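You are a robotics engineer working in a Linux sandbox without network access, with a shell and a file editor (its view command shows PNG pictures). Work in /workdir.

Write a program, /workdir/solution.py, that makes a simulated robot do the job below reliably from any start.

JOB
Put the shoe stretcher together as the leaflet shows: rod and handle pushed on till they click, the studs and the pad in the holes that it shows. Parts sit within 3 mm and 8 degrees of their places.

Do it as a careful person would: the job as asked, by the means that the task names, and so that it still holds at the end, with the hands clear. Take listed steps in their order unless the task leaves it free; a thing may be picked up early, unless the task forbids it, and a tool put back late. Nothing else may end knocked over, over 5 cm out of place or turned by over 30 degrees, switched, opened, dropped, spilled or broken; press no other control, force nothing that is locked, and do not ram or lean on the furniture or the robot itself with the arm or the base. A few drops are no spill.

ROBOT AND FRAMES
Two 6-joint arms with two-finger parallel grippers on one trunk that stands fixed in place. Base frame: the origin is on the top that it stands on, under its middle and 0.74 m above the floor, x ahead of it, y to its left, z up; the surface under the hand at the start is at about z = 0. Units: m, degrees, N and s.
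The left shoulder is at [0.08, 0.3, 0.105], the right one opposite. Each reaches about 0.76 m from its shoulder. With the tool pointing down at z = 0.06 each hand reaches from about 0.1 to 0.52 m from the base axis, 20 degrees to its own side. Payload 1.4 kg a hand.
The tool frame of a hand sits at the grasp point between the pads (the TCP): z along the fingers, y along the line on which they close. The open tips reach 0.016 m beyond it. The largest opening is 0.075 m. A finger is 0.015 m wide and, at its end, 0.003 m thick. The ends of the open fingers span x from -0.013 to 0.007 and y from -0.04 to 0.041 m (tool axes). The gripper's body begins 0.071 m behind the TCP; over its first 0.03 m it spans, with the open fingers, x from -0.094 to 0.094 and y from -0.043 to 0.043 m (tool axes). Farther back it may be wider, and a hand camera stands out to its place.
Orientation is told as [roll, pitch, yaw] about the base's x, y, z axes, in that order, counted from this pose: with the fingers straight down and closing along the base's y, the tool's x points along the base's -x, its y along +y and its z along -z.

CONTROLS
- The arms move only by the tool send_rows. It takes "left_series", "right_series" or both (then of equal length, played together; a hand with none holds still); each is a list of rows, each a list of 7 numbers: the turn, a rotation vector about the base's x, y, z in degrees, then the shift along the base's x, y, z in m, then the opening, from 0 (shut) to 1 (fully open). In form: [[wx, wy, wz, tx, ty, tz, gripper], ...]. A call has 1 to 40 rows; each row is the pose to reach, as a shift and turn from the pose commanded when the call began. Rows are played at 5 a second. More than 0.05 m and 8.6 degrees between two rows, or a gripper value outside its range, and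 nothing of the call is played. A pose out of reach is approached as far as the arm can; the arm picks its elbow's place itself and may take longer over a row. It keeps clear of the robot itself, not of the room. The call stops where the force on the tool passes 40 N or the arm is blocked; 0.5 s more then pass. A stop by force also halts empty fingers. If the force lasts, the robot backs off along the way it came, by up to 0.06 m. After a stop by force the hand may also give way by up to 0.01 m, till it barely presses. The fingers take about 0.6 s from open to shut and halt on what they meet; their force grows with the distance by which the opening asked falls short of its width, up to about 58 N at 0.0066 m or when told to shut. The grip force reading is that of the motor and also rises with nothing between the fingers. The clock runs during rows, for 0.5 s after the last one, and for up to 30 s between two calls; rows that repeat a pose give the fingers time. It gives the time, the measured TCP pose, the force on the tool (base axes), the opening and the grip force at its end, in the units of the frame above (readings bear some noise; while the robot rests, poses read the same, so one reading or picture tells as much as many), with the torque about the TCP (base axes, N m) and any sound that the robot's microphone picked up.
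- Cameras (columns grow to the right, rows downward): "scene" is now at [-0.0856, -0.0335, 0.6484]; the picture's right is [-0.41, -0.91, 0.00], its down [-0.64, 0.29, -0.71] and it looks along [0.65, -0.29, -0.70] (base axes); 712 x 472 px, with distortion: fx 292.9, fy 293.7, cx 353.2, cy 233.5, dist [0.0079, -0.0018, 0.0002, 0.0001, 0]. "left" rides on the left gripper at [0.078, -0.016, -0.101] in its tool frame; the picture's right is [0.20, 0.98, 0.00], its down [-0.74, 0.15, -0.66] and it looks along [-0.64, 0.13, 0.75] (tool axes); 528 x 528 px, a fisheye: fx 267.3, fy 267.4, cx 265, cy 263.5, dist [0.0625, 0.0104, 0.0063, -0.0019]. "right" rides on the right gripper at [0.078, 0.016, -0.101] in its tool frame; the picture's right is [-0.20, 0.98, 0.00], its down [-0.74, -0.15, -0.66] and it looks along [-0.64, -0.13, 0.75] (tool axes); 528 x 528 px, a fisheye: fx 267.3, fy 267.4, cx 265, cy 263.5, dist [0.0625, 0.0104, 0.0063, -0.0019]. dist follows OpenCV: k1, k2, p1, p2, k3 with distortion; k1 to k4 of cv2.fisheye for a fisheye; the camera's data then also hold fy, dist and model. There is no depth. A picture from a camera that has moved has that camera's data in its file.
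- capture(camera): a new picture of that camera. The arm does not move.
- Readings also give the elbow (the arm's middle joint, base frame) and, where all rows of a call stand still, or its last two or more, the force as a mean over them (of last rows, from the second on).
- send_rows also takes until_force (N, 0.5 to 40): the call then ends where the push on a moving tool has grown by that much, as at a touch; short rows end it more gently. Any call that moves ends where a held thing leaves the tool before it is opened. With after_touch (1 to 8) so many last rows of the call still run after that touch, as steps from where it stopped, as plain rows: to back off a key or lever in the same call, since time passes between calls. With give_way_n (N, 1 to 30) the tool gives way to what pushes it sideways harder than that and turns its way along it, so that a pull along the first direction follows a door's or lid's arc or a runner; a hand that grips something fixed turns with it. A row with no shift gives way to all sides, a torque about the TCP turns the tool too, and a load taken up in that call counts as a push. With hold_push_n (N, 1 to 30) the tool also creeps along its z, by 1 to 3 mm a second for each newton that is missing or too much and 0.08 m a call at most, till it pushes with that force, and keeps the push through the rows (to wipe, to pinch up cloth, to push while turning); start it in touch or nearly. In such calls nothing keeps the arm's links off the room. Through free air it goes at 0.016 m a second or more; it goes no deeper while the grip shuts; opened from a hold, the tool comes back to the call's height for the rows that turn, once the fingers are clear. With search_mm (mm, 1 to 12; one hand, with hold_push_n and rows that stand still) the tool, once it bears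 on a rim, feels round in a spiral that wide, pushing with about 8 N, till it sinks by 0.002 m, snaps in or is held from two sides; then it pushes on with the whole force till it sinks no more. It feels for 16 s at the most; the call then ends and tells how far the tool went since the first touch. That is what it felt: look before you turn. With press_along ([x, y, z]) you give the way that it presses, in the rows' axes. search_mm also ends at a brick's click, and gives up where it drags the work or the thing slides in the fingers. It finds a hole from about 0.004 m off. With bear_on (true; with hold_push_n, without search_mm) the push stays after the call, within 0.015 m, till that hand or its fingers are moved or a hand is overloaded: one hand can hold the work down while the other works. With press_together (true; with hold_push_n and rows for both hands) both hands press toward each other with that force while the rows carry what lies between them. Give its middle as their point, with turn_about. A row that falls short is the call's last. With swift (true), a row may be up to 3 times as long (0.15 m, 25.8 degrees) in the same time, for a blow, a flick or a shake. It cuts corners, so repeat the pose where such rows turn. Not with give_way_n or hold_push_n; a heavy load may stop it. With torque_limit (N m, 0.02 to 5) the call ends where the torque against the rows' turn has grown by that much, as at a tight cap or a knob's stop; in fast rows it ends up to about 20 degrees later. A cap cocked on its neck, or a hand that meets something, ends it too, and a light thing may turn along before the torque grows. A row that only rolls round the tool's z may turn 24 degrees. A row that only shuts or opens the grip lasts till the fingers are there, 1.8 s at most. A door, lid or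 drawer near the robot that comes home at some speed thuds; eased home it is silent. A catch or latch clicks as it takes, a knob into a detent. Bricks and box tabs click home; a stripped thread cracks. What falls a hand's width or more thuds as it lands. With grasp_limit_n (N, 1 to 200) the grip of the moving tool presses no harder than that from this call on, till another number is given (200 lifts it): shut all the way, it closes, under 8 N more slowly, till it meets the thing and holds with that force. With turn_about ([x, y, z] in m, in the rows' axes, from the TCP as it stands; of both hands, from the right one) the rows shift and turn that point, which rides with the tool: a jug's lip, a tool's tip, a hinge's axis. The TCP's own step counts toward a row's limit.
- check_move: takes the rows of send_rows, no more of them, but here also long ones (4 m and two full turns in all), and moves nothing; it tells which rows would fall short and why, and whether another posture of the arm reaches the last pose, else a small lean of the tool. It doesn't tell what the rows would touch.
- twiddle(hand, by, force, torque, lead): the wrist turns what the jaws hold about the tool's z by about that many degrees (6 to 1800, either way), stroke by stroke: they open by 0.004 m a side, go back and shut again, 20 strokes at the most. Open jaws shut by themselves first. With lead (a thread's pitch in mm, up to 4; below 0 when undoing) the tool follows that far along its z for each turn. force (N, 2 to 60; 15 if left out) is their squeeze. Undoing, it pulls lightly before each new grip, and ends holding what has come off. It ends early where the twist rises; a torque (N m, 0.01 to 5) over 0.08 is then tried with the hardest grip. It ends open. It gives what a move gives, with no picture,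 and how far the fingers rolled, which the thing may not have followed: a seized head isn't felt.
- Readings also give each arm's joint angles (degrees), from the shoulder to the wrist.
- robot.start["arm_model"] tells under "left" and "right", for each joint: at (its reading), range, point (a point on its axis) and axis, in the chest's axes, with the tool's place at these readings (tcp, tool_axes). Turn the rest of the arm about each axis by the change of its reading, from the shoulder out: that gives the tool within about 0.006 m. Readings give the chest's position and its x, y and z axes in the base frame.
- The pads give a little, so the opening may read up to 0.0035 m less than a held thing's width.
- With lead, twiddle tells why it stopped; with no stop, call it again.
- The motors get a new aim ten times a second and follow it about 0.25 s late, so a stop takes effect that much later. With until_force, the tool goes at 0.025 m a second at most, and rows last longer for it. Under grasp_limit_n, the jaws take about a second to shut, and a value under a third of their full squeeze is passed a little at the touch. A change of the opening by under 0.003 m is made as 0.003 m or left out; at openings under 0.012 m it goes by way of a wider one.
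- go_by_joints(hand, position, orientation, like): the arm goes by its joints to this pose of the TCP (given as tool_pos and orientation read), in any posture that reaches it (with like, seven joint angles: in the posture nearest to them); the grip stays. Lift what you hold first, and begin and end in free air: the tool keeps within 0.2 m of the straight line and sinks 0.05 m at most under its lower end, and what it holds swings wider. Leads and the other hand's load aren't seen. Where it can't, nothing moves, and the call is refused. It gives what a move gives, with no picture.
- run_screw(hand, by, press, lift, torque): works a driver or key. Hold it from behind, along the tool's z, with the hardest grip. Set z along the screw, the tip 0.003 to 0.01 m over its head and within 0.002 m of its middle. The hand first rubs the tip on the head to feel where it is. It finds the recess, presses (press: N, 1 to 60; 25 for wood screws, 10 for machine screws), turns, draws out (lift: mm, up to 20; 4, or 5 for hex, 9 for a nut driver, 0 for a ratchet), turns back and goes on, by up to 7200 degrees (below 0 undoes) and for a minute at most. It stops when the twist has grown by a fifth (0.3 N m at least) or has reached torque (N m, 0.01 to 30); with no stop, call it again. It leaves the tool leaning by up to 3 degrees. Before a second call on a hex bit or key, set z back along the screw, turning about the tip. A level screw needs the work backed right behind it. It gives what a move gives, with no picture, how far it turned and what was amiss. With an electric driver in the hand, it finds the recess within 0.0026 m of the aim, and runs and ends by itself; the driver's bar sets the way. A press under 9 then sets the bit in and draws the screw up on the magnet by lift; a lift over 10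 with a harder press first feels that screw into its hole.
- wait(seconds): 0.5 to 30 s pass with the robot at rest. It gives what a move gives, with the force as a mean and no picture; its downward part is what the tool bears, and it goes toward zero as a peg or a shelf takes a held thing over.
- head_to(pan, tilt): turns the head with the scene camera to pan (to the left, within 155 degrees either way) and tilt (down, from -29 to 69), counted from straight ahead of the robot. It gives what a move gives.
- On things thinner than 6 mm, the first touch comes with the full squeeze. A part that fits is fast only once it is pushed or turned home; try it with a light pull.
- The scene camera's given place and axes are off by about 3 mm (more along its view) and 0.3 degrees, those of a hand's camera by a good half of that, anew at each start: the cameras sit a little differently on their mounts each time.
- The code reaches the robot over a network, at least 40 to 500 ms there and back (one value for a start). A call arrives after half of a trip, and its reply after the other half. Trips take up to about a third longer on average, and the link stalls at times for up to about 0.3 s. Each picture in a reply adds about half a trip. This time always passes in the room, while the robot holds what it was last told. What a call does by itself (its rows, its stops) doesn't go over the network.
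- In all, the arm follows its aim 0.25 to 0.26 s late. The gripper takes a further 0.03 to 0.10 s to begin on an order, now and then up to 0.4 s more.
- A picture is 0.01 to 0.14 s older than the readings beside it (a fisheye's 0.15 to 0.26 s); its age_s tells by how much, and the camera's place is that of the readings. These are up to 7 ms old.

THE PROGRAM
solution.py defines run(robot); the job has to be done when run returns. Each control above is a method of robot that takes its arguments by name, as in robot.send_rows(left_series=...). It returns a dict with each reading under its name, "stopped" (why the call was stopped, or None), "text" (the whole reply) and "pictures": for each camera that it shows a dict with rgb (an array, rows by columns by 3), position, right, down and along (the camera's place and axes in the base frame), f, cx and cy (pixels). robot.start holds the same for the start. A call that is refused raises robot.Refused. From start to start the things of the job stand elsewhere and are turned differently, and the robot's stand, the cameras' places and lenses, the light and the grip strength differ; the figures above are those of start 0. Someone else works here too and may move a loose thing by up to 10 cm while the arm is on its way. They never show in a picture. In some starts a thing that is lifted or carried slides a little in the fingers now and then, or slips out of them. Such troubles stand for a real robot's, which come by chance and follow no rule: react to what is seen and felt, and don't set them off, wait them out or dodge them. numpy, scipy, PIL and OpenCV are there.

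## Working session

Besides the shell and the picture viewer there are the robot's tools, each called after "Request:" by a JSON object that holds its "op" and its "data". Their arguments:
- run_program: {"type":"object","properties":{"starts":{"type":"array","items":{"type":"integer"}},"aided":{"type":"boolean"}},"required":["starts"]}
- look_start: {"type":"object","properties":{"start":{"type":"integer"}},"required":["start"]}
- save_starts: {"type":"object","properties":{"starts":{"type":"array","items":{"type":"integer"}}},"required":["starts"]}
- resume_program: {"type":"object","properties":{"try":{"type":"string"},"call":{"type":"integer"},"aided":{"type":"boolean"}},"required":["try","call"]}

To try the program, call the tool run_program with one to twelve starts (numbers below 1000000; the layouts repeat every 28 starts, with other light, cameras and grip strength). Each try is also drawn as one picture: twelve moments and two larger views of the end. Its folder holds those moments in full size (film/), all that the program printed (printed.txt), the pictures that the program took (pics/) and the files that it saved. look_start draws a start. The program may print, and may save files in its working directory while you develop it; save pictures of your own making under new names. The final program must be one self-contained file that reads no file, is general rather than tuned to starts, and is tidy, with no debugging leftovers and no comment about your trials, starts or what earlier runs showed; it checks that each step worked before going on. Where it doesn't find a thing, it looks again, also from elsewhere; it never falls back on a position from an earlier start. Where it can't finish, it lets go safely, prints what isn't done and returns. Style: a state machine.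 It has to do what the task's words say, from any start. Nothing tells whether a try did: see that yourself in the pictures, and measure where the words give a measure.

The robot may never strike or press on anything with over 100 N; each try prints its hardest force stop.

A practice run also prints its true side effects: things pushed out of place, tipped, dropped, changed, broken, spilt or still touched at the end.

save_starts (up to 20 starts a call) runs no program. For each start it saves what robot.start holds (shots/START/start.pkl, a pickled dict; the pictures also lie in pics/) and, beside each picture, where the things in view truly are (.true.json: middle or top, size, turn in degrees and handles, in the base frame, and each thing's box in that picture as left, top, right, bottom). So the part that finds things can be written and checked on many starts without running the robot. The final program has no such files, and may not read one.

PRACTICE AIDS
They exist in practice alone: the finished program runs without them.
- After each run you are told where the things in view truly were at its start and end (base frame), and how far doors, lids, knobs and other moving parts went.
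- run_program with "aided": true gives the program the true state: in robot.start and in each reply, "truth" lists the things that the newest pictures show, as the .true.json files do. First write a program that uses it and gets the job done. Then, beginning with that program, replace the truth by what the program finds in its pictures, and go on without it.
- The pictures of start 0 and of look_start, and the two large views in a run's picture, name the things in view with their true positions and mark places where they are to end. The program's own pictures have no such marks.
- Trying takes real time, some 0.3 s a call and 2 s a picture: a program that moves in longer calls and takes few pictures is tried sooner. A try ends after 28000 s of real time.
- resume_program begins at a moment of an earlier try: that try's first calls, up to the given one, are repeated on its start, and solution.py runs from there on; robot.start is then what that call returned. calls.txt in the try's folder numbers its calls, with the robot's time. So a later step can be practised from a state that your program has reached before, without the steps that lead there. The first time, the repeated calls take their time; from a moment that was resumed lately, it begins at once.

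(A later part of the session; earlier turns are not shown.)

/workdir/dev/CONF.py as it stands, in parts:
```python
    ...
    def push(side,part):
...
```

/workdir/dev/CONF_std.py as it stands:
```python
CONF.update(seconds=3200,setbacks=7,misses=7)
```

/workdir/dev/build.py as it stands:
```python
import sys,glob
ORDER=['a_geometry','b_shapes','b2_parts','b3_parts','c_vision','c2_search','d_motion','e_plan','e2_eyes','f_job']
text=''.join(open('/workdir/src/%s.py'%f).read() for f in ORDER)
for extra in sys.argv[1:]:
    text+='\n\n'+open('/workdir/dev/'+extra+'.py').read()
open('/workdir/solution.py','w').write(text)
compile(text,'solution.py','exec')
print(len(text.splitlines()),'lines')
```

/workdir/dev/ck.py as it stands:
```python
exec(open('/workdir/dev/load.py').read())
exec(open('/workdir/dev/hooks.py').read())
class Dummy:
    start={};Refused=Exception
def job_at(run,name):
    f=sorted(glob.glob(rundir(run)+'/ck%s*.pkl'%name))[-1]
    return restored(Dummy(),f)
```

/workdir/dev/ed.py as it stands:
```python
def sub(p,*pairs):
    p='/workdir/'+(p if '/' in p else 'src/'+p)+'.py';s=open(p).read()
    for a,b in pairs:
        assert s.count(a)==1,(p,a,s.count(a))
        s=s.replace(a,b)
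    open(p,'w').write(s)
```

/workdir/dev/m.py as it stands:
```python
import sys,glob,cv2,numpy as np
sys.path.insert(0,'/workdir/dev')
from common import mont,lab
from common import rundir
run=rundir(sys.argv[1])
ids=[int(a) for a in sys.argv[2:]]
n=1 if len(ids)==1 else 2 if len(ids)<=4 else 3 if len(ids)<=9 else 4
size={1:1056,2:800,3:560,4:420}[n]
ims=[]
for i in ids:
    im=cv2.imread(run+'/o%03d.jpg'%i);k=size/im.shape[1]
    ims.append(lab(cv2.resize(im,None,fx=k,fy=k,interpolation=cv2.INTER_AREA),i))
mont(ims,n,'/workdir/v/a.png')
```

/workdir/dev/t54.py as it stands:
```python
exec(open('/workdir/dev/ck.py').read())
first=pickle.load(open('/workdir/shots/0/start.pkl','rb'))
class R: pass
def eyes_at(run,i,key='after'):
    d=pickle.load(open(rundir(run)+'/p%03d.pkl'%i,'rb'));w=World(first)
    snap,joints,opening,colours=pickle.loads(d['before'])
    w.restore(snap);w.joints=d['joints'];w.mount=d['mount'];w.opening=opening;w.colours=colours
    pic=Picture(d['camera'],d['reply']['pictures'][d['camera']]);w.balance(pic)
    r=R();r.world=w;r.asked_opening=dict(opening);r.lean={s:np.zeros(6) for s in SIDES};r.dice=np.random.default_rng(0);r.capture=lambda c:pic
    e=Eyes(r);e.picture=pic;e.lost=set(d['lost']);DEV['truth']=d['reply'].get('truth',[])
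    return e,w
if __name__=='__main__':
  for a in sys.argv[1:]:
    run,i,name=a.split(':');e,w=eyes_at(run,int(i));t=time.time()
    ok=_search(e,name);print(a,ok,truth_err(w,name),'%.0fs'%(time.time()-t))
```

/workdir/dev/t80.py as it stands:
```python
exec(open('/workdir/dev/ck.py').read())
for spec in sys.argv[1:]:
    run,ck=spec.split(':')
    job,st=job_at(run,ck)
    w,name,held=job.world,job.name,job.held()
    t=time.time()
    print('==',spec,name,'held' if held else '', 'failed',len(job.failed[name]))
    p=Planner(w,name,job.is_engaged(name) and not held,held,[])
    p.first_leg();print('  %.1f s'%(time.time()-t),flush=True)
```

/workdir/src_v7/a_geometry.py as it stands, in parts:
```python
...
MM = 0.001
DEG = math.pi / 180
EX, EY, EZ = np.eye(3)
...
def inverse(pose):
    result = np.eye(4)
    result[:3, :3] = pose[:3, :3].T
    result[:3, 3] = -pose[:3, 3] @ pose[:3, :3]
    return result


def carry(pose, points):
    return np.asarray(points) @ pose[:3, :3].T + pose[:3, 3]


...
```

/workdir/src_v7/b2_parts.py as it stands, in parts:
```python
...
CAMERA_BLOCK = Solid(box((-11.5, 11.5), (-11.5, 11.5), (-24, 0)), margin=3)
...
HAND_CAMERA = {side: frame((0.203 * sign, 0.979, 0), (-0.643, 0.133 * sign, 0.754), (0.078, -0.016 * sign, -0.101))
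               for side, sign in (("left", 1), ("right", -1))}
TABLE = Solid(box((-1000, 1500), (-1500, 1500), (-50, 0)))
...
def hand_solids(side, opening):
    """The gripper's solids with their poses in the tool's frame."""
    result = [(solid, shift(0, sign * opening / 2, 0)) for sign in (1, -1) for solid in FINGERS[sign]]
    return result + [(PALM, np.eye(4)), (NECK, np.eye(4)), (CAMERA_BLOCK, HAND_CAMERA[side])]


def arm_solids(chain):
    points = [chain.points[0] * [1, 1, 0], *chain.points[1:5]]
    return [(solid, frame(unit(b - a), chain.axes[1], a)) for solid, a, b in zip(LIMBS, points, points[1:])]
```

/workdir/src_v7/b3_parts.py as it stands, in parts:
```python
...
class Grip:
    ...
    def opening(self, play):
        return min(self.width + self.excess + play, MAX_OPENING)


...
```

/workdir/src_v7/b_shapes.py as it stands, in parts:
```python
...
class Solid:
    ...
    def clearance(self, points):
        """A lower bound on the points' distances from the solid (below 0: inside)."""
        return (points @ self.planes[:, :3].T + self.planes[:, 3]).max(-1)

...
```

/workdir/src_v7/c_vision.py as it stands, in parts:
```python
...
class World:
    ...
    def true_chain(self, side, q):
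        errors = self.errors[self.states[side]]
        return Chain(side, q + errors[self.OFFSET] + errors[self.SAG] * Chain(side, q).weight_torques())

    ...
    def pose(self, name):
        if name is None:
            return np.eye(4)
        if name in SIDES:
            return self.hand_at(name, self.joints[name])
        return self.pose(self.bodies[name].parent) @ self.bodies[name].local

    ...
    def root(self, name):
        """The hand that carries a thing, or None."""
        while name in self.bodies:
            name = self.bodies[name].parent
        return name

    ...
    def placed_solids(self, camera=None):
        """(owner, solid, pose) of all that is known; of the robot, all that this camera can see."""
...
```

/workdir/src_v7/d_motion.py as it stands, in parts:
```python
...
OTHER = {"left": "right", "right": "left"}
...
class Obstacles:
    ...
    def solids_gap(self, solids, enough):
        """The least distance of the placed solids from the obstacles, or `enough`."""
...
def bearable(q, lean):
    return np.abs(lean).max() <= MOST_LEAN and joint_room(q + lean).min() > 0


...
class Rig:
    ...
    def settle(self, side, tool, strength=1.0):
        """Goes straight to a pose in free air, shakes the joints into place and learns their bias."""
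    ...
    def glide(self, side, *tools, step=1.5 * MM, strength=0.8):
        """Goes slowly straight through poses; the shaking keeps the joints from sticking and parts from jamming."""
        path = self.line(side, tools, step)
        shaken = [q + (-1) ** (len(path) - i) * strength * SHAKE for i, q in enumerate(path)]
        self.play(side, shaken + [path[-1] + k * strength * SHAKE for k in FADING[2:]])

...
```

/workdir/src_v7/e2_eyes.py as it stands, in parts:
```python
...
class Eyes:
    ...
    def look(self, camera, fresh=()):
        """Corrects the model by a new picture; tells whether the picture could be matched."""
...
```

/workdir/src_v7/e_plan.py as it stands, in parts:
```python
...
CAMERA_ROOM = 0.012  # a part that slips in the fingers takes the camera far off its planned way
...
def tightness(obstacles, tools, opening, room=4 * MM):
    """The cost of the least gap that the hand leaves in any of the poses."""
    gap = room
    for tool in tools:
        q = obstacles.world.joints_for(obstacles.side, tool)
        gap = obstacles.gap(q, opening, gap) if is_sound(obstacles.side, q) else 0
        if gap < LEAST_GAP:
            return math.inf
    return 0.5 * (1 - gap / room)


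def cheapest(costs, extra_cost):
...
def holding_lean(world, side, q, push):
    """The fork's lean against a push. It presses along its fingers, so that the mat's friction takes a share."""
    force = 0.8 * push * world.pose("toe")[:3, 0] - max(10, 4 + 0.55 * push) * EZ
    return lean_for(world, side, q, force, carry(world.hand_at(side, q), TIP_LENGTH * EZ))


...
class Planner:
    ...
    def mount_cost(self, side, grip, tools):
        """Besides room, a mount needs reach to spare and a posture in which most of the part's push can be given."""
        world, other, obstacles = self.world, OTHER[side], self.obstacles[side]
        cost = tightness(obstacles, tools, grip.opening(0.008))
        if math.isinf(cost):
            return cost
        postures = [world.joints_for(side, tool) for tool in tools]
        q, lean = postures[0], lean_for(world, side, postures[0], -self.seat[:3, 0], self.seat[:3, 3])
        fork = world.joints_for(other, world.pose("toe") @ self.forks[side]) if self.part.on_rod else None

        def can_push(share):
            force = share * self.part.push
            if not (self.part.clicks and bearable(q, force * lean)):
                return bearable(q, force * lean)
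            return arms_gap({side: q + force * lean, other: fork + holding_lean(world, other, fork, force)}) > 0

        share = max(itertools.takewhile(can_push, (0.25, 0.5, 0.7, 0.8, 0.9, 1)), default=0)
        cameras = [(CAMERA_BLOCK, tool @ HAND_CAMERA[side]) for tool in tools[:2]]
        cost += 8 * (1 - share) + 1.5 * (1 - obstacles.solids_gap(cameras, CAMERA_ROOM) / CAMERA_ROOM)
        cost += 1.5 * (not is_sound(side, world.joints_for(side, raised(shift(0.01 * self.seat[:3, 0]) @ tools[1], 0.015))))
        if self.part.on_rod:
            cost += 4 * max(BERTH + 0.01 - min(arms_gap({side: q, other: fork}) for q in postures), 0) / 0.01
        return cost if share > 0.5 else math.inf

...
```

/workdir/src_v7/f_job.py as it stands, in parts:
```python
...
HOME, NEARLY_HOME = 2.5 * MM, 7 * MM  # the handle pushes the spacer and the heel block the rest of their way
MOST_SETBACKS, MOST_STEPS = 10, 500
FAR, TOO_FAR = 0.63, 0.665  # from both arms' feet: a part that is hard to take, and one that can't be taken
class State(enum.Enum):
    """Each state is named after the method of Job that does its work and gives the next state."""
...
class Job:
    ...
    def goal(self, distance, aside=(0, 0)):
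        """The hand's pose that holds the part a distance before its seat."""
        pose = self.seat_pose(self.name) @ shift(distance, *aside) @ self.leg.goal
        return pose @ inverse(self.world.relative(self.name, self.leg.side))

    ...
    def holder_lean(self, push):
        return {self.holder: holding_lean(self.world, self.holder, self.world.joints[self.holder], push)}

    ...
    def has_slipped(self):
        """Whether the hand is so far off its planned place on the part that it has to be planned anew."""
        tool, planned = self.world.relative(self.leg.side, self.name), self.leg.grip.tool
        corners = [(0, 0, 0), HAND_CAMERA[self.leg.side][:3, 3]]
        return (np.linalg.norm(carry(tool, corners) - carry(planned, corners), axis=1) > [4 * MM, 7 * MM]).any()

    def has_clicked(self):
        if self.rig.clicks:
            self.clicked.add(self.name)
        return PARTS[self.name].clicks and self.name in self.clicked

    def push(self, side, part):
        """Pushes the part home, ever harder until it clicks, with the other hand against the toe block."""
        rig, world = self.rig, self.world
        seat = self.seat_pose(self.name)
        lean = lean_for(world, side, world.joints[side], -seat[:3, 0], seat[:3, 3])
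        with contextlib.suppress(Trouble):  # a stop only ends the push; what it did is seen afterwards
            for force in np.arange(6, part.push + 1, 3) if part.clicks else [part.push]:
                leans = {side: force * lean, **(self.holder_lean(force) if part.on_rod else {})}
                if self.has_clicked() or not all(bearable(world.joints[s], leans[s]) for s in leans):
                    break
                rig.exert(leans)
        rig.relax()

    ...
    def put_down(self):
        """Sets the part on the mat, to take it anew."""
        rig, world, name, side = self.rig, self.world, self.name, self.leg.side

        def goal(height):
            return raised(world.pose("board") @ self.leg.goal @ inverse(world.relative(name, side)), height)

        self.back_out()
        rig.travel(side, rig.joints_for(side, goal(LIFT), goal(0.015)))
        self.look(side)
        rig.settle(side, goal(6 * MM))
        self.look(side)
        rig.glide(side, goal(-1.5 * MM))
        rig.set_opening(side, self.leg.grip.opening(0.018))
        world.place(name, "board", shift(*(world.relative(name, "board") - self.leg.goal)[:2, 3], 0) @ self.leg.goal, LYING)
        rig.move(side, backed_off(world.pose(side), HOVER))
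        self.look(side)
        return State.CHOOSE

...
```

Request:
{"op": "resume_program", "data": {"try": "031_start615", "call": 316, "aided": true}}

```text
start 615: the program ran to its end; ended at 764 s after 25 calls; force stops 0; side effects: ss board is still touched; ss handle is still touched; picture: runs/034_start615/film.png
truly, at the start (base frame, m): stretcher toe block middle [0.256, 0.09, 0.031], turned 172.0 degrees; length spacer middle [0.535, -0.049, 0.035], turned 0.0 degrees; stretcher heel block middle [0.673, 0.111, 0.032], turned 158.0 degrees; bunion stud middle [0.14, -0.07, 0.032], turned 0.0 degrees; bunion stud middle [0.188, -0.07, 0.032], turned 0.0 degrees; bunion stud middle [0.236, -0.07, 0.032], turned 0.0 degrees; instep pad middle [0.165, -0.01, 0.032], turned 0.0 degrees; stretcher rod middle [0.385, -0.049, 0.033], turned -90.0 degrees; stretcher handle middle [0.639, -0.025, 0.034], turned 174.0 degrees; shoe stretcher leaflet middle [0.388, 0.345, 0.133], turned -3.0 degrees; shoe stretcher project board middle [0.4, 0.05, 0.005], turned 0.0 degrees; parts rack middle [0.4, -0.04, 0.021], turned 0.0 degrees
truly, at the end (base frame, m): stretcher toe block middle [0.233, 0.086, 0.031], turned -134.0 degrees; length spacer middle [0.335, 0.091, 0.032], turned 3.0 degrees; stretcher heel block middle [0.384, 0.094, 0.032], turned 3.0 degrees; bunion stud middle [0.114, -0.068, 0.032], turned 0.0 degrees; bunion stud middle [0.162, -0.068, 0.032], turned 0.0 degrees; bunion stud middle [0.21, -0.068, 0.032], turned 0.0 degrees; instep pad middle [0.139, -0.008, 0.032], turned 0.0 degrees; stretcher handle middle [0.429, 0.096, 0.032], turned 130.0 degrees; shoe stretcher project board middle [0.4, 0.05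, 0.005], turned 0.0 degrees; parts rack middle [0.373, -0.038, 0.021], turned 0.0 degrees; shoe stretcher leaflet middle [0.388, 0.345, 0.133], turned -3.0 degrees
0.8] [-5.2 -1.6 13.4] gap 47
  F 18 l err 20 [-14.2   1.5  -2.2] [15.6  0.7  1.3] r err 5 [-1.8 -1.3 -0.8] [-6.4 -1.1 15. ] gap 39
  F 21 l err 23 [-17.    2.   -2.6] [17.8  0.3  0.4] r err 5 [-3.4 -1.2 -1.1] [-7.5 -1.7 18.1] gap 27
   [325] send_rows !! heard: snap
  F 24 l err 25 [-20.9   2.4  -2.5] [18.5 -1.5  1.3] r err 6 [-5.4 -1.4 -1.2] [-9.   0.  19.8] gap 17
  F 27 l err 28 [-25.    3.   -3.3] [22.9 -1.3  0.4] r err 7 [-6.8 -1.3 -1.4] [-11.3  -2.2  23.3] gap 7
   [327] send_rows !! stopped in row 3 (left hand): the arm was blocked; the commanded pose is now the measured one
  T stopped in row 3 (left hand): the arm was blocked; the commanded pose is now the measured one
   exert r 3deg [-0.8  0.1 -1.6] F [ 0.1  1.5 11.5]
  look 115 [329] l spacer 0.55/15 handle 0.90/29 | handle err[-0.6 -0.1 0.1] toe err[1.8 -0.2 -1. ] off[-1.9 -0.1 -0.3] tilt[0.1 -1.9] toe@[-86.2 43.6] 2.9 bias[-0.1 -0.4 -0.1 0.1 -0.1 -0. ]
--- share 0.45 6 0.7
  F 6 l err 5 [-6.7 -0.3 -0.6] [ 6.3 -1.4  1.2] r err 3 [ 1.9 -0.7  0.2] [-4.3 -2.8  8.9] gap 50
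  F 9 l err 9 [-7.7 -0.9 -0.9] [ 8.9 -1.9  2. ] r err 3 [ 2.1 -1.   0. ] [-4.2 -2.3 12.6] gap 49
  F 12 l err 12 [-9.1 -1.1 -0.9] [13.5 -2.3  3. ] r err 4 [ 2.1 -1.3 -0.2] [-5.4 -0.4 14.2] gap 46
  F 15 l err 16 [-10.2  -1.4  -1.6] [14.9 -1.6  3.8] r err 4 [ 2.2 -1.5 -0.5] [-7.  -3.1 16.1] gap 42
  F 18 l err 20 [-11.5  -1.8  -1.7] [15.7 -0.9  3.5] r err 5 [ 2.3 -1.8 -0.8] [-8.6 -2.2 18.6] gap 29
  F 21 l err 23 [-14.3  -1.4  -3.8] [18.1 -0.4  4.3] r err 5 [ 2.5 -2.1 -1.1] [-9.1 -3.3 20.4] gap 18
  F 24 l err 27 [-15.8  -1.5  -4.1] [21.8 -2.7  5.3] r err 6 [ 2.6 -2.7 -1.5] [-11.   -1.3  22.9] gap 7
   [337] send_rows !! left hand out of reach, approached as far as the arm can: row 1 (row 1: the arm would meet the other arm; short by 0.007 m and 2.0 degrees) | stopped in row 2 (left hand): the arm was blocked; the commanded pose is now the measured one
  T the arms are in each other's way
   [338] send_rows !! stopped in row 1 (right hand): the held thing left the tool; the commanded pose is now the measured one
   exert r 3deg [-1.  -0.3 -1.4] F [ 0.2 -1.7  8.5]
  look 116 [340] l spacer 0.43/14 handle 1.00/34 | handle err[-0.6 -0.2 0.6] toe err[1. 1. -0.] off[-1.1 0.2 -0. ] tilt[0.4 -1.1] toe@[-89. 41.3] 2.4 bias[-0.1 -0.4 -0.1 0.1 -0.1 -0. ]
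  look 117 [341] l spacer 0.59/17 handle 1.00/34 | handle err[-1. -0.5 0.5] toe err[0.5 0.4 -0. ] off[-0.9 0.2 -0.2] tilt[0.3 -1.1] toe@[-89.4 40.9] 2.5 bias[-0.1 -0.4 -0.1 0.1 -0.1 -0. ]
```

```bash
cd /workdir && cut -c1-200 runs/034_start615/printed.txt | head -24
```

```text
SEAT handle [call 316, 850 s, clock 0]
  look 114 [318] l spacer 0.67/19 handle 1.00/42 | handle err[-1.3 -0.8 -0.2] toe err[0.5 0.3 -0. ] off[0.8 0.5 -0.3] tilt[0. 0.2] toe@[-76.8 43.7] 2.6 bias[-0.1 -0.4 -0.1 0.1 -0.1 -0. ]
--- share 0.3 6 0.7
  F 6 l err 7 [-4.9 -0.6 -0.8] [ 6.8 -1.7 -0.1] r err 3 [ 1.9 -0.8  0.3] [-2.4 -2.6  6.5] gap 50
  F 9 l err 10 [-6.2 -0.6 -1.3] [ 7.9 -0.3 -0.8] r err 3 [ 2.  -1.   0.2] [-3.5 -0.5 10.8] gap 48
  F 12 l err 14 [-8.3 -0.2 -1. ] [11.2 -0.5 -0.5] r err 3 [ 1.4 -1.2 -0.1] [-4.3 -0.6 11.7] gap 47
  F 15 l err 17 [-10.6   0.6  -1.5] [11.6  0.5  0.8] r err 4 [ 0.2 -1.3 -0.8] [-5.2 -1.6 13.4] gap 47
  F 18 l err 20 [-14.2   1.5  -2.2] [15.6  0.7  1.3] r err 5 [-1.8 -1.3 -0.8] [-6.4 -1.1 15. ] gap 39
  F 21 l err 23 [-17.    2.   -2.6] [17.8  0.3  0.4] r err 5 [-3.4 -1.2 -1.1] [-7.5 -1.7 18.1] gap 27
   [325] send_rows !! heard: snap
  F 24 l err 25 [-20.9   2.4  -2.5] [18.5 -1.5  1.3] r err 6 [-5.4 -1.4 -1.2] [-9.   0.  19.8] gap 17
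  F 27 l err 28 [-25.    3.   -3.3] [22.9 -1.3  0.4] r err 7 [-6.8 -1.3 -1.4] [-11.3  -2.2  23.3] gap 7
   [327] send_rows !! stopped in row 3 (left hand): the arm was blocked; the commanded pose is now the measured one
  T stopped in row 3 (left hand): the arm was blocked; the commanded pose is now the measured one
   exert r 3deg [-0.8  0.1 -1.6] F [ 0.1  1.5 11.5]
  look 115 [329] l spacer 0.55/15 handle 0.90/29 | handle err[-0.6 -0.1 0.1] toe err[1.8 -0.2 -1. ] off[-1.9 -0.1 -0.3] tilt[0.1 -1.9] toe@[-86.2 43.6] 2.9 bias[-0.1 -0.4 -0.1 0.1 -0.1 -0. ]
--- share 0.45 6 0.7
  F 6 l err 5 [-6.7 -0.3 -0.6] [ 6.3 -1.4  1.2] r err 3 [ 1.9 -0.7  0.2] [-4.3 -2.8  8.9] gap 50
  F 9 l err 9 [-7.7 -0.9 -0.9] [ 8.9 -1.9  2. ] r err 3 [ 2.1 -1.   0. ] [-4.2 -2.3 12.6] gap 49
  F 12 l err 12 [-9.1 -1.1 -0.9] [13.5 -2.3  3. ] r err 4 [ 2.1 -1.3 -0.2] [-5.4 -0.4 14.2] gap 46
  F 15 l err 16 [-10.2  -1.4  -1.6] [14.9 -1.6  3.8] r err 4 [ 2.2 -1.5 -0.5] [-7.  -3.1 16.1] gap 42
  F 18 l err 20 [-11.5  -1.8  -1.7] [15.7 -0.9  3.5] r err 5 [ 2.3 -1.8 -0.8] [-8.6 -2.2 18.6] gap 29
  F 21 l err 23 [-14.3  -1.4  -3.8] [18.1 -0.4  4.3] r err 5 [ 2.5 -2.1 -1.1] [-9.1 -3.3 20.4] gap 18
  F 24 l err 27 [-15.8  -1.5  -4.1] [21.8 -2.7  5.3] r err 6 [ 2.6 -2.7 -1.5] [-11.   -1.3  22.9] gap 7
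```

```bash
cd /workdir && python3 - <<'E'
exec(open('/workdir/dev/ed.py').read())
sub('e_plan',('''    """The fork's lean against a push. It presses along its fingers, so that the mat's friction takes a share."""
    force = 0.8 * push * world.pose("toe")[:3, 0] - max(10, 4 + 0.55 * push) * EZ
''','''    """The fork's lean against a push. The mat's friction takes most of it, which keeps the arms' aims apart."""
    force = 0.35 * push * world.pose("toe")[:3, 0] - np.clip(6 + 0.7 * push, 10, 25) * EZ
'''))
sub('f_job',('''            for force in np.arange(6, part.push + 1, 3) if part.clicks else [part.push]:
                leans = {side: force * lean, **(self.holder_lean(force) if part.on_rod else {})}
                if self.has_clicked() or not all(bearable(world.joints[s], leans[s]) for s in leans):
                    break
''','''            for force in np.arange(6, part.push / DELIVERED, 2) if part.clicks else [part.push]:
                leans = {side: force * lean, **(self.holder_lean(force) if part.on_rod else {})}
                lags = {arm: rig.aim[arm] + rig.bias[arm] + leans[arm] - world.joints[arm] for arm in leans}
                if self.has_clicked() or not all(bearable(world.joints[arm], lag) for arm, lag in lags.items()):
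                    break
'''),
('''MOST_SETBACKS, MOST_STEPS''','''DELIVERED = 0.85  # the share of a push that is left once arms and parts have given way
MOST_SETBACKS, MOST_STEPS'''))
E
cat dev/t67.py; grep -n '^17[0-6] ' runs/031_start595/calls.txt; ls runs/031_start595/ck17*
```

```text
import sys
args=sys.argv[1:]; sys.argv=sys.argv[:1]
exec(open('/workdir/dev/t54.py').read())
for a in args:
    run,i=a.split(':');e,w=eyes_at(run,int(i)+1)
    d=pickle.load(open(rundir(run)+'/p%03d.pkl'%int(i),'rb')); w.restore(d['after']); w.joints=d['joints']; side=d['camera']
    hand=w.pose(side); T=inverse(w.pose('toe'))
    out=[]
    for k,(solid,pose) in enumerate(hand_solids(side,w.opening[side])):
        for n,s2,p2 in w.placed_solids():
            if n in ('toe','spacer','rod','rack','board',OTHER[side]) and s2.opaque:
                g=min(s2.clearance(carry(inverse(p2)@hand@pose,solid.probes)).min(), solid.clearance(carry(inverse(hand@pose)@p2,s2.probes)).min())
                if g<0.012: out.append('%d-%s %.1f'%(k,n,g/MM))
    print(a,'cam in toe',(T@hand@w.hand_camera(side))[:3,3]/MM,out)
170:170 426.6 s send_rows
171:171 427.0 s capture
172:172 432.3 s send_rows
173:173 432.7 s capture
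174:174 437.6 s send_rows
175:175 441.7 s send_rows
176:176 442.0 s capture
runs/031_start595/ck174_CHOOSE.pkl
runs/031_start595/ck174_MAKE_ROOM.pkl
runs/031_start595/ck174_PLAN.pkl
runs/031_start595/ck174_PUT_DOWN.pkl
runs/031_start595/ck174_RECOVER.pkl
```

```bash
cd /workdir && cat > dev/t83.py <<'E'
exec(open('/workdir/dev/ck.py').read())
job,st=job_at(sys.argv[1],sys.argv[2]);w=job.world;side=sys.argv[3]
N=['tip','root','tip','root','palm','neck','cam','B','U','F','W']
own=[(s,w.pose(side)@p) for s,p in hand_solids(side,w.opening[side])]+arm_solids(w.true_chain(side,w.joints[side]))
print(w.joints[side]/DEG,(job.rig.aim[side])/DEG)
out=[]
for k,(s,p) in enumerate(own):
    for n,s2,p2 in w.placed_solids()+[('table',TABLE,np.eye(4))]:
        if n in (side,side+' arm') or not s2.opaque or w.root(n)==side if n in w.bodies else n in (side+' arm',): continue
        g=min(s2.clearance(carry(inverse(p2)@p,s.probes)).min(), s.clearance(carry(inverse(p)@p2,s2.probes)).min())
        if g<0.02: out.append((round(g/MM),N[k],n))
print(sorted(out))
E
python3 dev/t83.py 31/595 174_RECOVER left; python3 dev/m.py 31/595 61 62
```

```text
[-27.7  -5.5 152.  -28.7  -7.2  -1. ] [-27.6  -5.3 152.5 -28.   -6.9  -0.9]
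[(-24, 'B', 'table'), (-20, 'W', 'left'), (-13, 'F', 'left'), (-11, 'palm', 'left'), (-11, 'palm', 'left'), (-11, 'root', 'left'), (-11, 'root', 'left'), (-5, 'neck', 'left'), (-5, 'palm', 'left'), (-1, 'root', 'left'), (-1, 'root', 'left'), (-1, 'tip', 'left'), (-1, 'tip', 'left'), (0, 'cam', 'board'), (0, 'cam', 'left'), (0, 'neck', 'left'), (0, 'palm', 'left'), (0, 'root', 'left'), (0, 'root', 'left'), (0, 'tip', 'left'), (0, 'tip', 'left'), (9, 'cam', 'table'), (18, 'W', 'left'), (18, 'neck', 'left'), (18, 'neck', 'left'), (18, 'root', 'left'), (18, 'root', 'left'), (19, 'root', 'toe')]
```

View /workdir/v/a.png

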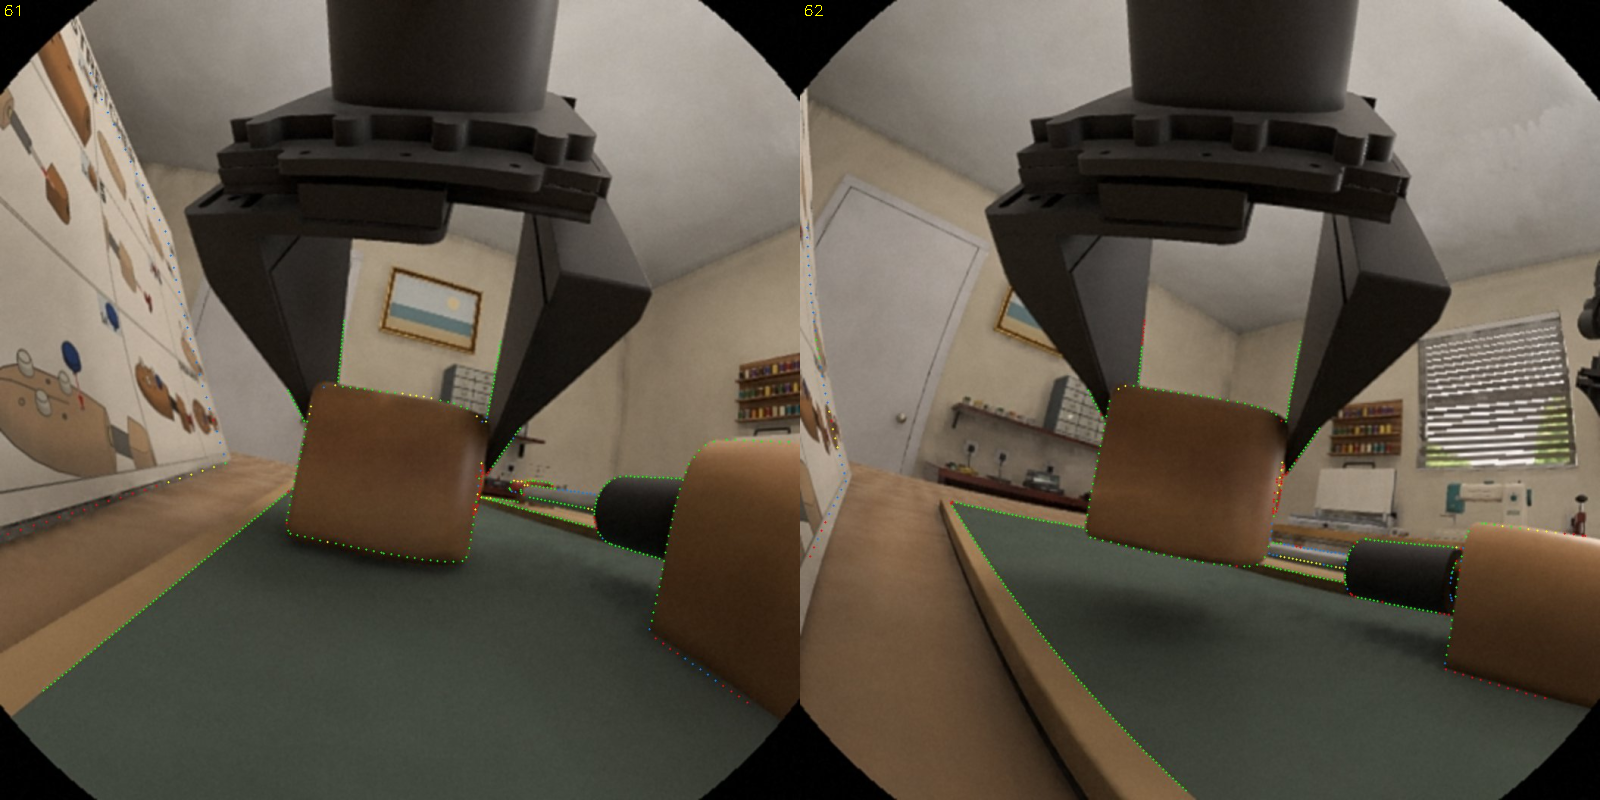

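```bash
cd /workdir && python3 - <<'E'
exec(open('/workdir/dev/ed.py').read())
sub('e_plan',('''    """The cost of the least gap that the hand leaves in any of the poses."""''','''    """The cost of the least gaps that the hand, and above all its camera, leave in any of the poses."""'''),
('''            return math.inf
    return 0.5 * (1 - gap / room)
''','''            return math.inf
    cameras = [(CAMERA_BLOCK, tool @ HAND_CAMERA[obstacles.side]) for tool in tools]
    return 0.5 * (1 - gap / room) + 1.5 * (1 - obstacles.solids_gap(cameras, CAMERA_ROOM) / CAMERA_ROOM)
'''),
('''        cameras = [(CAMERA_BLOCK, tool @ HAND_CAMERA[side]) for tool in tools[:2]]
        cost += 8 * (1 - share) + 1.5 * (1 - obstacles.solids_gap(cameras, CAMERA_ROOM) / CAMERA_ROOM)
''','''        cost += 8 * (1 - share)
'''),
('''        world, other, obstacles = self.world, OTHER[side], self.obstacles[side]
        cost = tightness(obstacles, tools, grip.opening(0.008))
''','''        world, other = self.world, OTHER[side]
        cost = tightness(self.obstacles[side], tools, grip.opening(0.008))
'''))
sub('f_job',('''        rig.settle(side, goal(6 * MM))
        self.look(side)
        rig.glide(side, goal(-1.5 * MM))
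''','''        if not self.has_slipped():
            rig.settle(side, goal(6 * MM))
            self.look(side)
        if self.has_slipped():
            return State.PLAN
        rig.glide(side, goal(-1.5 * MM))
'''))
E
grep -n "CAMERA_BLOCK" src/*.py | head; (python3 dev/t80.py 29/406:044_PLAN 29/406:096_PLAN 29/406:220_PLAN 31/595:140_PLAN 31/595:157_PLAN 31/597:013_PLAN 31/615:331_PLAN > /tmp/a.txt 2>&1 &) ; python3 dev/t80.py 29/511:048_PLAN 29/511:103_PLAN  29/376:046_PLAN 29/376:283_PLAN 29/333:304_PLAN > /tmp/b.txt 2>&1; sleep 8; cat /tmp/a.txt /tmp/b.txt
```

```text
src/b2_parts.py:90:CAMERA_BLOCK = Solid(box((-11.5, 11.5), (-11.5, 11.5), (-24, 0)), margin=3)
src/b2_parts.py:108:    return result + [(PALM, np.eye(4)), (NECK, np.eye(4)), (CAMERA_BLOCK, HAND_CAMERA[side])]
src/c_vision.py:366:                       if side != camera or solid is not CAMERA_BLOCK]
src/e_plan.py:44:    cameras = [(CAMERA_BLOCK, tool @ HAND_CAMERA[obstacles.side]) for tool in tools]
== 29/406:044_PLAN rod  failed 0
   plan cost 1.2
      right c 0.0 g 0.0 [80.  0.  0.] tilt 10 q [35 29 86 59  7 44] at [-86.  -99.4] yaw -0
      right c 1.2 g 0.0 [80.  0.  0.] tilt 18 q [44 41 69 54 -2 55] at [-88.6  40.1] yaw -0
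  0.7 s
== 29/406:096_PLAN spacer  failed 0
   plan cost 5.9
      right c 0.5 g 0.0 [19.8  0.   0. ] tilt 30 q [28 38 73 44 16 34] at [115.9 -98.8] yaw 0
      right c 0.6 g 0.0 [19.8  0.   0. ] tilt 30 q [51 49 59 43 -1  1] at [-9.9 92.9] yaw 60
      left c 0.0 g 0.0 [19.8  0.   0. ] tilt 0 q [-19  28  91  59   1 -75] at [-9.9 92.9] yaw 60
      left c 1.8 g 0.0 [19.8  0.   0. ] tilt 30 q [-23  23 101  46  30 -20] at [-62.6  39.7] yaw -1
  0.6 s
== 29/406:220_PLAN heel  failed 0
   plan cost 10.1
      left c 0.9 g 1.2 [20.  0.  2.] tilt 51 q [-20  47  69  10  -3  -5] at [279.6  92.4] yaw 172
      left c 1.4 g 1.2 [20.  0.  2.] tilt 50 q [-18  51  55  58  49  70] at [130.    2.8] yaw 90
      right c 1.6 g 0.0 [20.  0.  2.] tilt 40 q [ 29  57  43  55 -31 -44] at [130.    2.8] yaw 90
      right c 2.0 g 0.0 [20.  0.  2.] tilt 40 q [56 37 77 45 35 59] at [-26.4  40.2] yaw 0
  1.3 s
== 31/595:140_PLAN heel  failed 0
   plan cost 13.4
      left c 2.2 g 0.5 [27.2  0.  11. ] tilt 55 q [-13  64  39  29  25  20] at [303.8  99.9] yaw -129
      left c 1.7 g 0.5 [27.2  0.  11. ] tilt 55 q [-26  -4 142 -11  -4  -2] at [  7.1 136.3] yaw -105
      left c 0.3 g 0.2 [30.  0.  2.] tilt 20 q [-22  27  88  67  21  89] at [  7.1 136.3] yaw -105
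      left c 5.4 g 0.2 [30.  0.  2.] tilt 20 q [-35  27  90  49  -8 -26] at [-26.2  37.2] yaw -2
  1.7 s
== 31/595:157_PLAN heel  failed 0
   plan cost 16.1
      left c 3.1 g 0.5 [27.2  0.  11. ] tilt 60 q [-12  64  40  25  34  23] at [307.  96.] yaw -136
      left c 3.4 g 0.5 [27.2  0.  11. ] tilt 60 q [-26  -4 148 -20  -5  -2] at [  7.1 136.3] yaw -105
      left c 0.3 g 0.2 [30.  0.  2.] tilt 20 q [-22  28  87  67  21  89] at [  7.1 136.3] yaw -105
      left c 5.6 g 0.2 [30.  0.  2.] tilt 20 q [-35  27  90  49  -8 -25] at [-26.5  37.2] yaw -2
  1.6 s
== 31/597:013_PLAN rod  failed 0
   plan cost 1.4
      right c 0.1 g 0.3 [65.  0.  0.] tilt 20 q [-12   9 114  41   9  34] at [-85.5 -99. ] yaw -0
      right c 1.0 g 0.3 [65.  0.  0.] tilt 20 q [ 5 29 87 52 14 51] at [-88.3  40.3] yaw 0
  1.0 s
== 31/615:331_PLAN handle  failed 0
   plan cost 5.2
      left c 2.6 g 0.0 [25.8  0.   0. ] tilt 25 q [-30  25  93  38 -12 -28] at [24.6 49.6] yaw 3
      left c 2.6 g 0.0 [25.8  0.   0. ] tilt 25 q [-30  25  93  38 -12 -28] at [24.6 49.6] yaw 3
  0.5 s
== 29/511:048_PLAN rod  failed 0
   plan cost 1.3
      right c 0.0 g 0.0 [80.  0.  0.] tilt 10 q [36 29 85 58  8 42] at [-85.7 -99.3] yaw -0
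      right c 1.3 g 0.0 [80.  0.  0.] tilt 18 q [44 42 67 54 -1 53] at [-88.4  40.1] yaw 0
  0.6 s
== 29/511:103_PLAN spacer  failed 0
   plan cost 6.6
      right c 1.0 g 0.0 [19.8  0.   0. ] tilt 20 q [27 49 52 62 11 31] at [115.3 -98. ] yaw 0
      right c 5.6 g 0.0 [19.8  0.   0. ] tilt 62 q [ 41  20 134 -35 -16  70] at [-63.6  38.2] yaw -2
  0.6 s
== 29/376:046_PLAN rod  failed 0
   plan cost 3.0
      right c 0.0 g 0.0 [80.  0.  0.] tilt 10 q [36 35 76 60  6 34] at [-85.7 -99.1] yaw -0
      right c 2.9 g 0.0 [80.  0.  0.] tilt 31 q [ 41  38  80  34 -16  46] at [-88.1  40.2] yaw 0
  3.5 s
== 29/376:283_PLAN handle  failed 0
   plan cost 10.2
      right c 1.5 g 0.5 [25.8  0.   0. ] tilt 45 q [30 57 46 35 20 21] at [192.7 -75.4] yaw 0
      right c 1.1 g 0.5 [25.8  0.   0. ] tilt 45 q [ 50  44  75  19 -19 -20] at [-4.2 94.3] yaw 75
      right c 0.8 g 0.5 [25.8  0.   0. ] tilt 40 q [ 50  48  65  29 -16 -21] at [-4.2 94.3] yaw 75
      right c 2.8 g 0.5 [25.8  0.   0. ] tilt 40 q [51 48 60 44 29 42] at [31.  39.2] yaw -0
  1.3 s
== 29/333:304_PLAN handle  failed 0
   plan cost 10.8
      right c 2.0 g 0.5 [25.8  0.   0. ] tilt 45 q [30 61 40 41 22 25] at [194.5 -73.9] yaw -0
      right c 1.1 g 0.5 [25.8  0.   0. ] tilt 45 q [ 49  45  73  23 -17 -17] at [-4.2 94.3] yaw 75
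      right c 0.8 g 0.5 [25.8  0.   0. ] tilt 40 q [ 50  49  63  33 -15 -18] at [-4.2 94.3] yaw 75
      right c 2.9 g 0.5 [25.8  0.   0. ] tilt 40 q [50 49 57 48 31 45] at [30.1 39.4] yaw -0
  1.0 s
```

```bash
cd /workdir && cp dev/CONF_std.py dev/CONF.py && rm -f dev/RESUME && python3 dev/build.py hooks && cat dev/t53.py | head -30; python3 -c "
for k,l in enumerate((9,21,3,7,4,27,26,17)): print(28*(1000+137*k)+l,end=', ')"
```

```text
2666 lines
import glob,pickle,sys,numpy as np,os
np.set_printoptions(suppress=True,precision=0)
N=dict(toe='toe block',heel='heel block',rod='stretcher rod',spacer='spacer',handle='handle',pad='instep pad',rack='rack',board='board',leaflet='leaflet')
for d in sorted(glob.glob('runs/0%s_start*'%sys.argv[1])):
    last={};out=[]
    for f in sorted(glob.glob(d+'/p[0-9]*.pkl')):
        try:p=pickle.load(open(f,'rb'))
        except Exception as e: break
        if 'reply' not in p: break
        T=p['reply'].get('truth') or []
        for k,v in N.items():
            t=[x for x in T if v in x['name']]
            if not t: continue
            c=np.array(t[0]['centre'])*1e3
            if k in last and np.linalg.norm(c-last[k][0])>7 and p.get('name')!=k and last[k][1]!=k: out.append('%s %s %s(%s)'%(f[-7:-4],k,c-last[k][0],p.get('name')))
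            last[k]=(c,p.get('name'))
    print(d[5:],'; '.join(out)[:400])
28009, 31857, 35675, 39515, 43348, 47207, 51042, 54869, 
```

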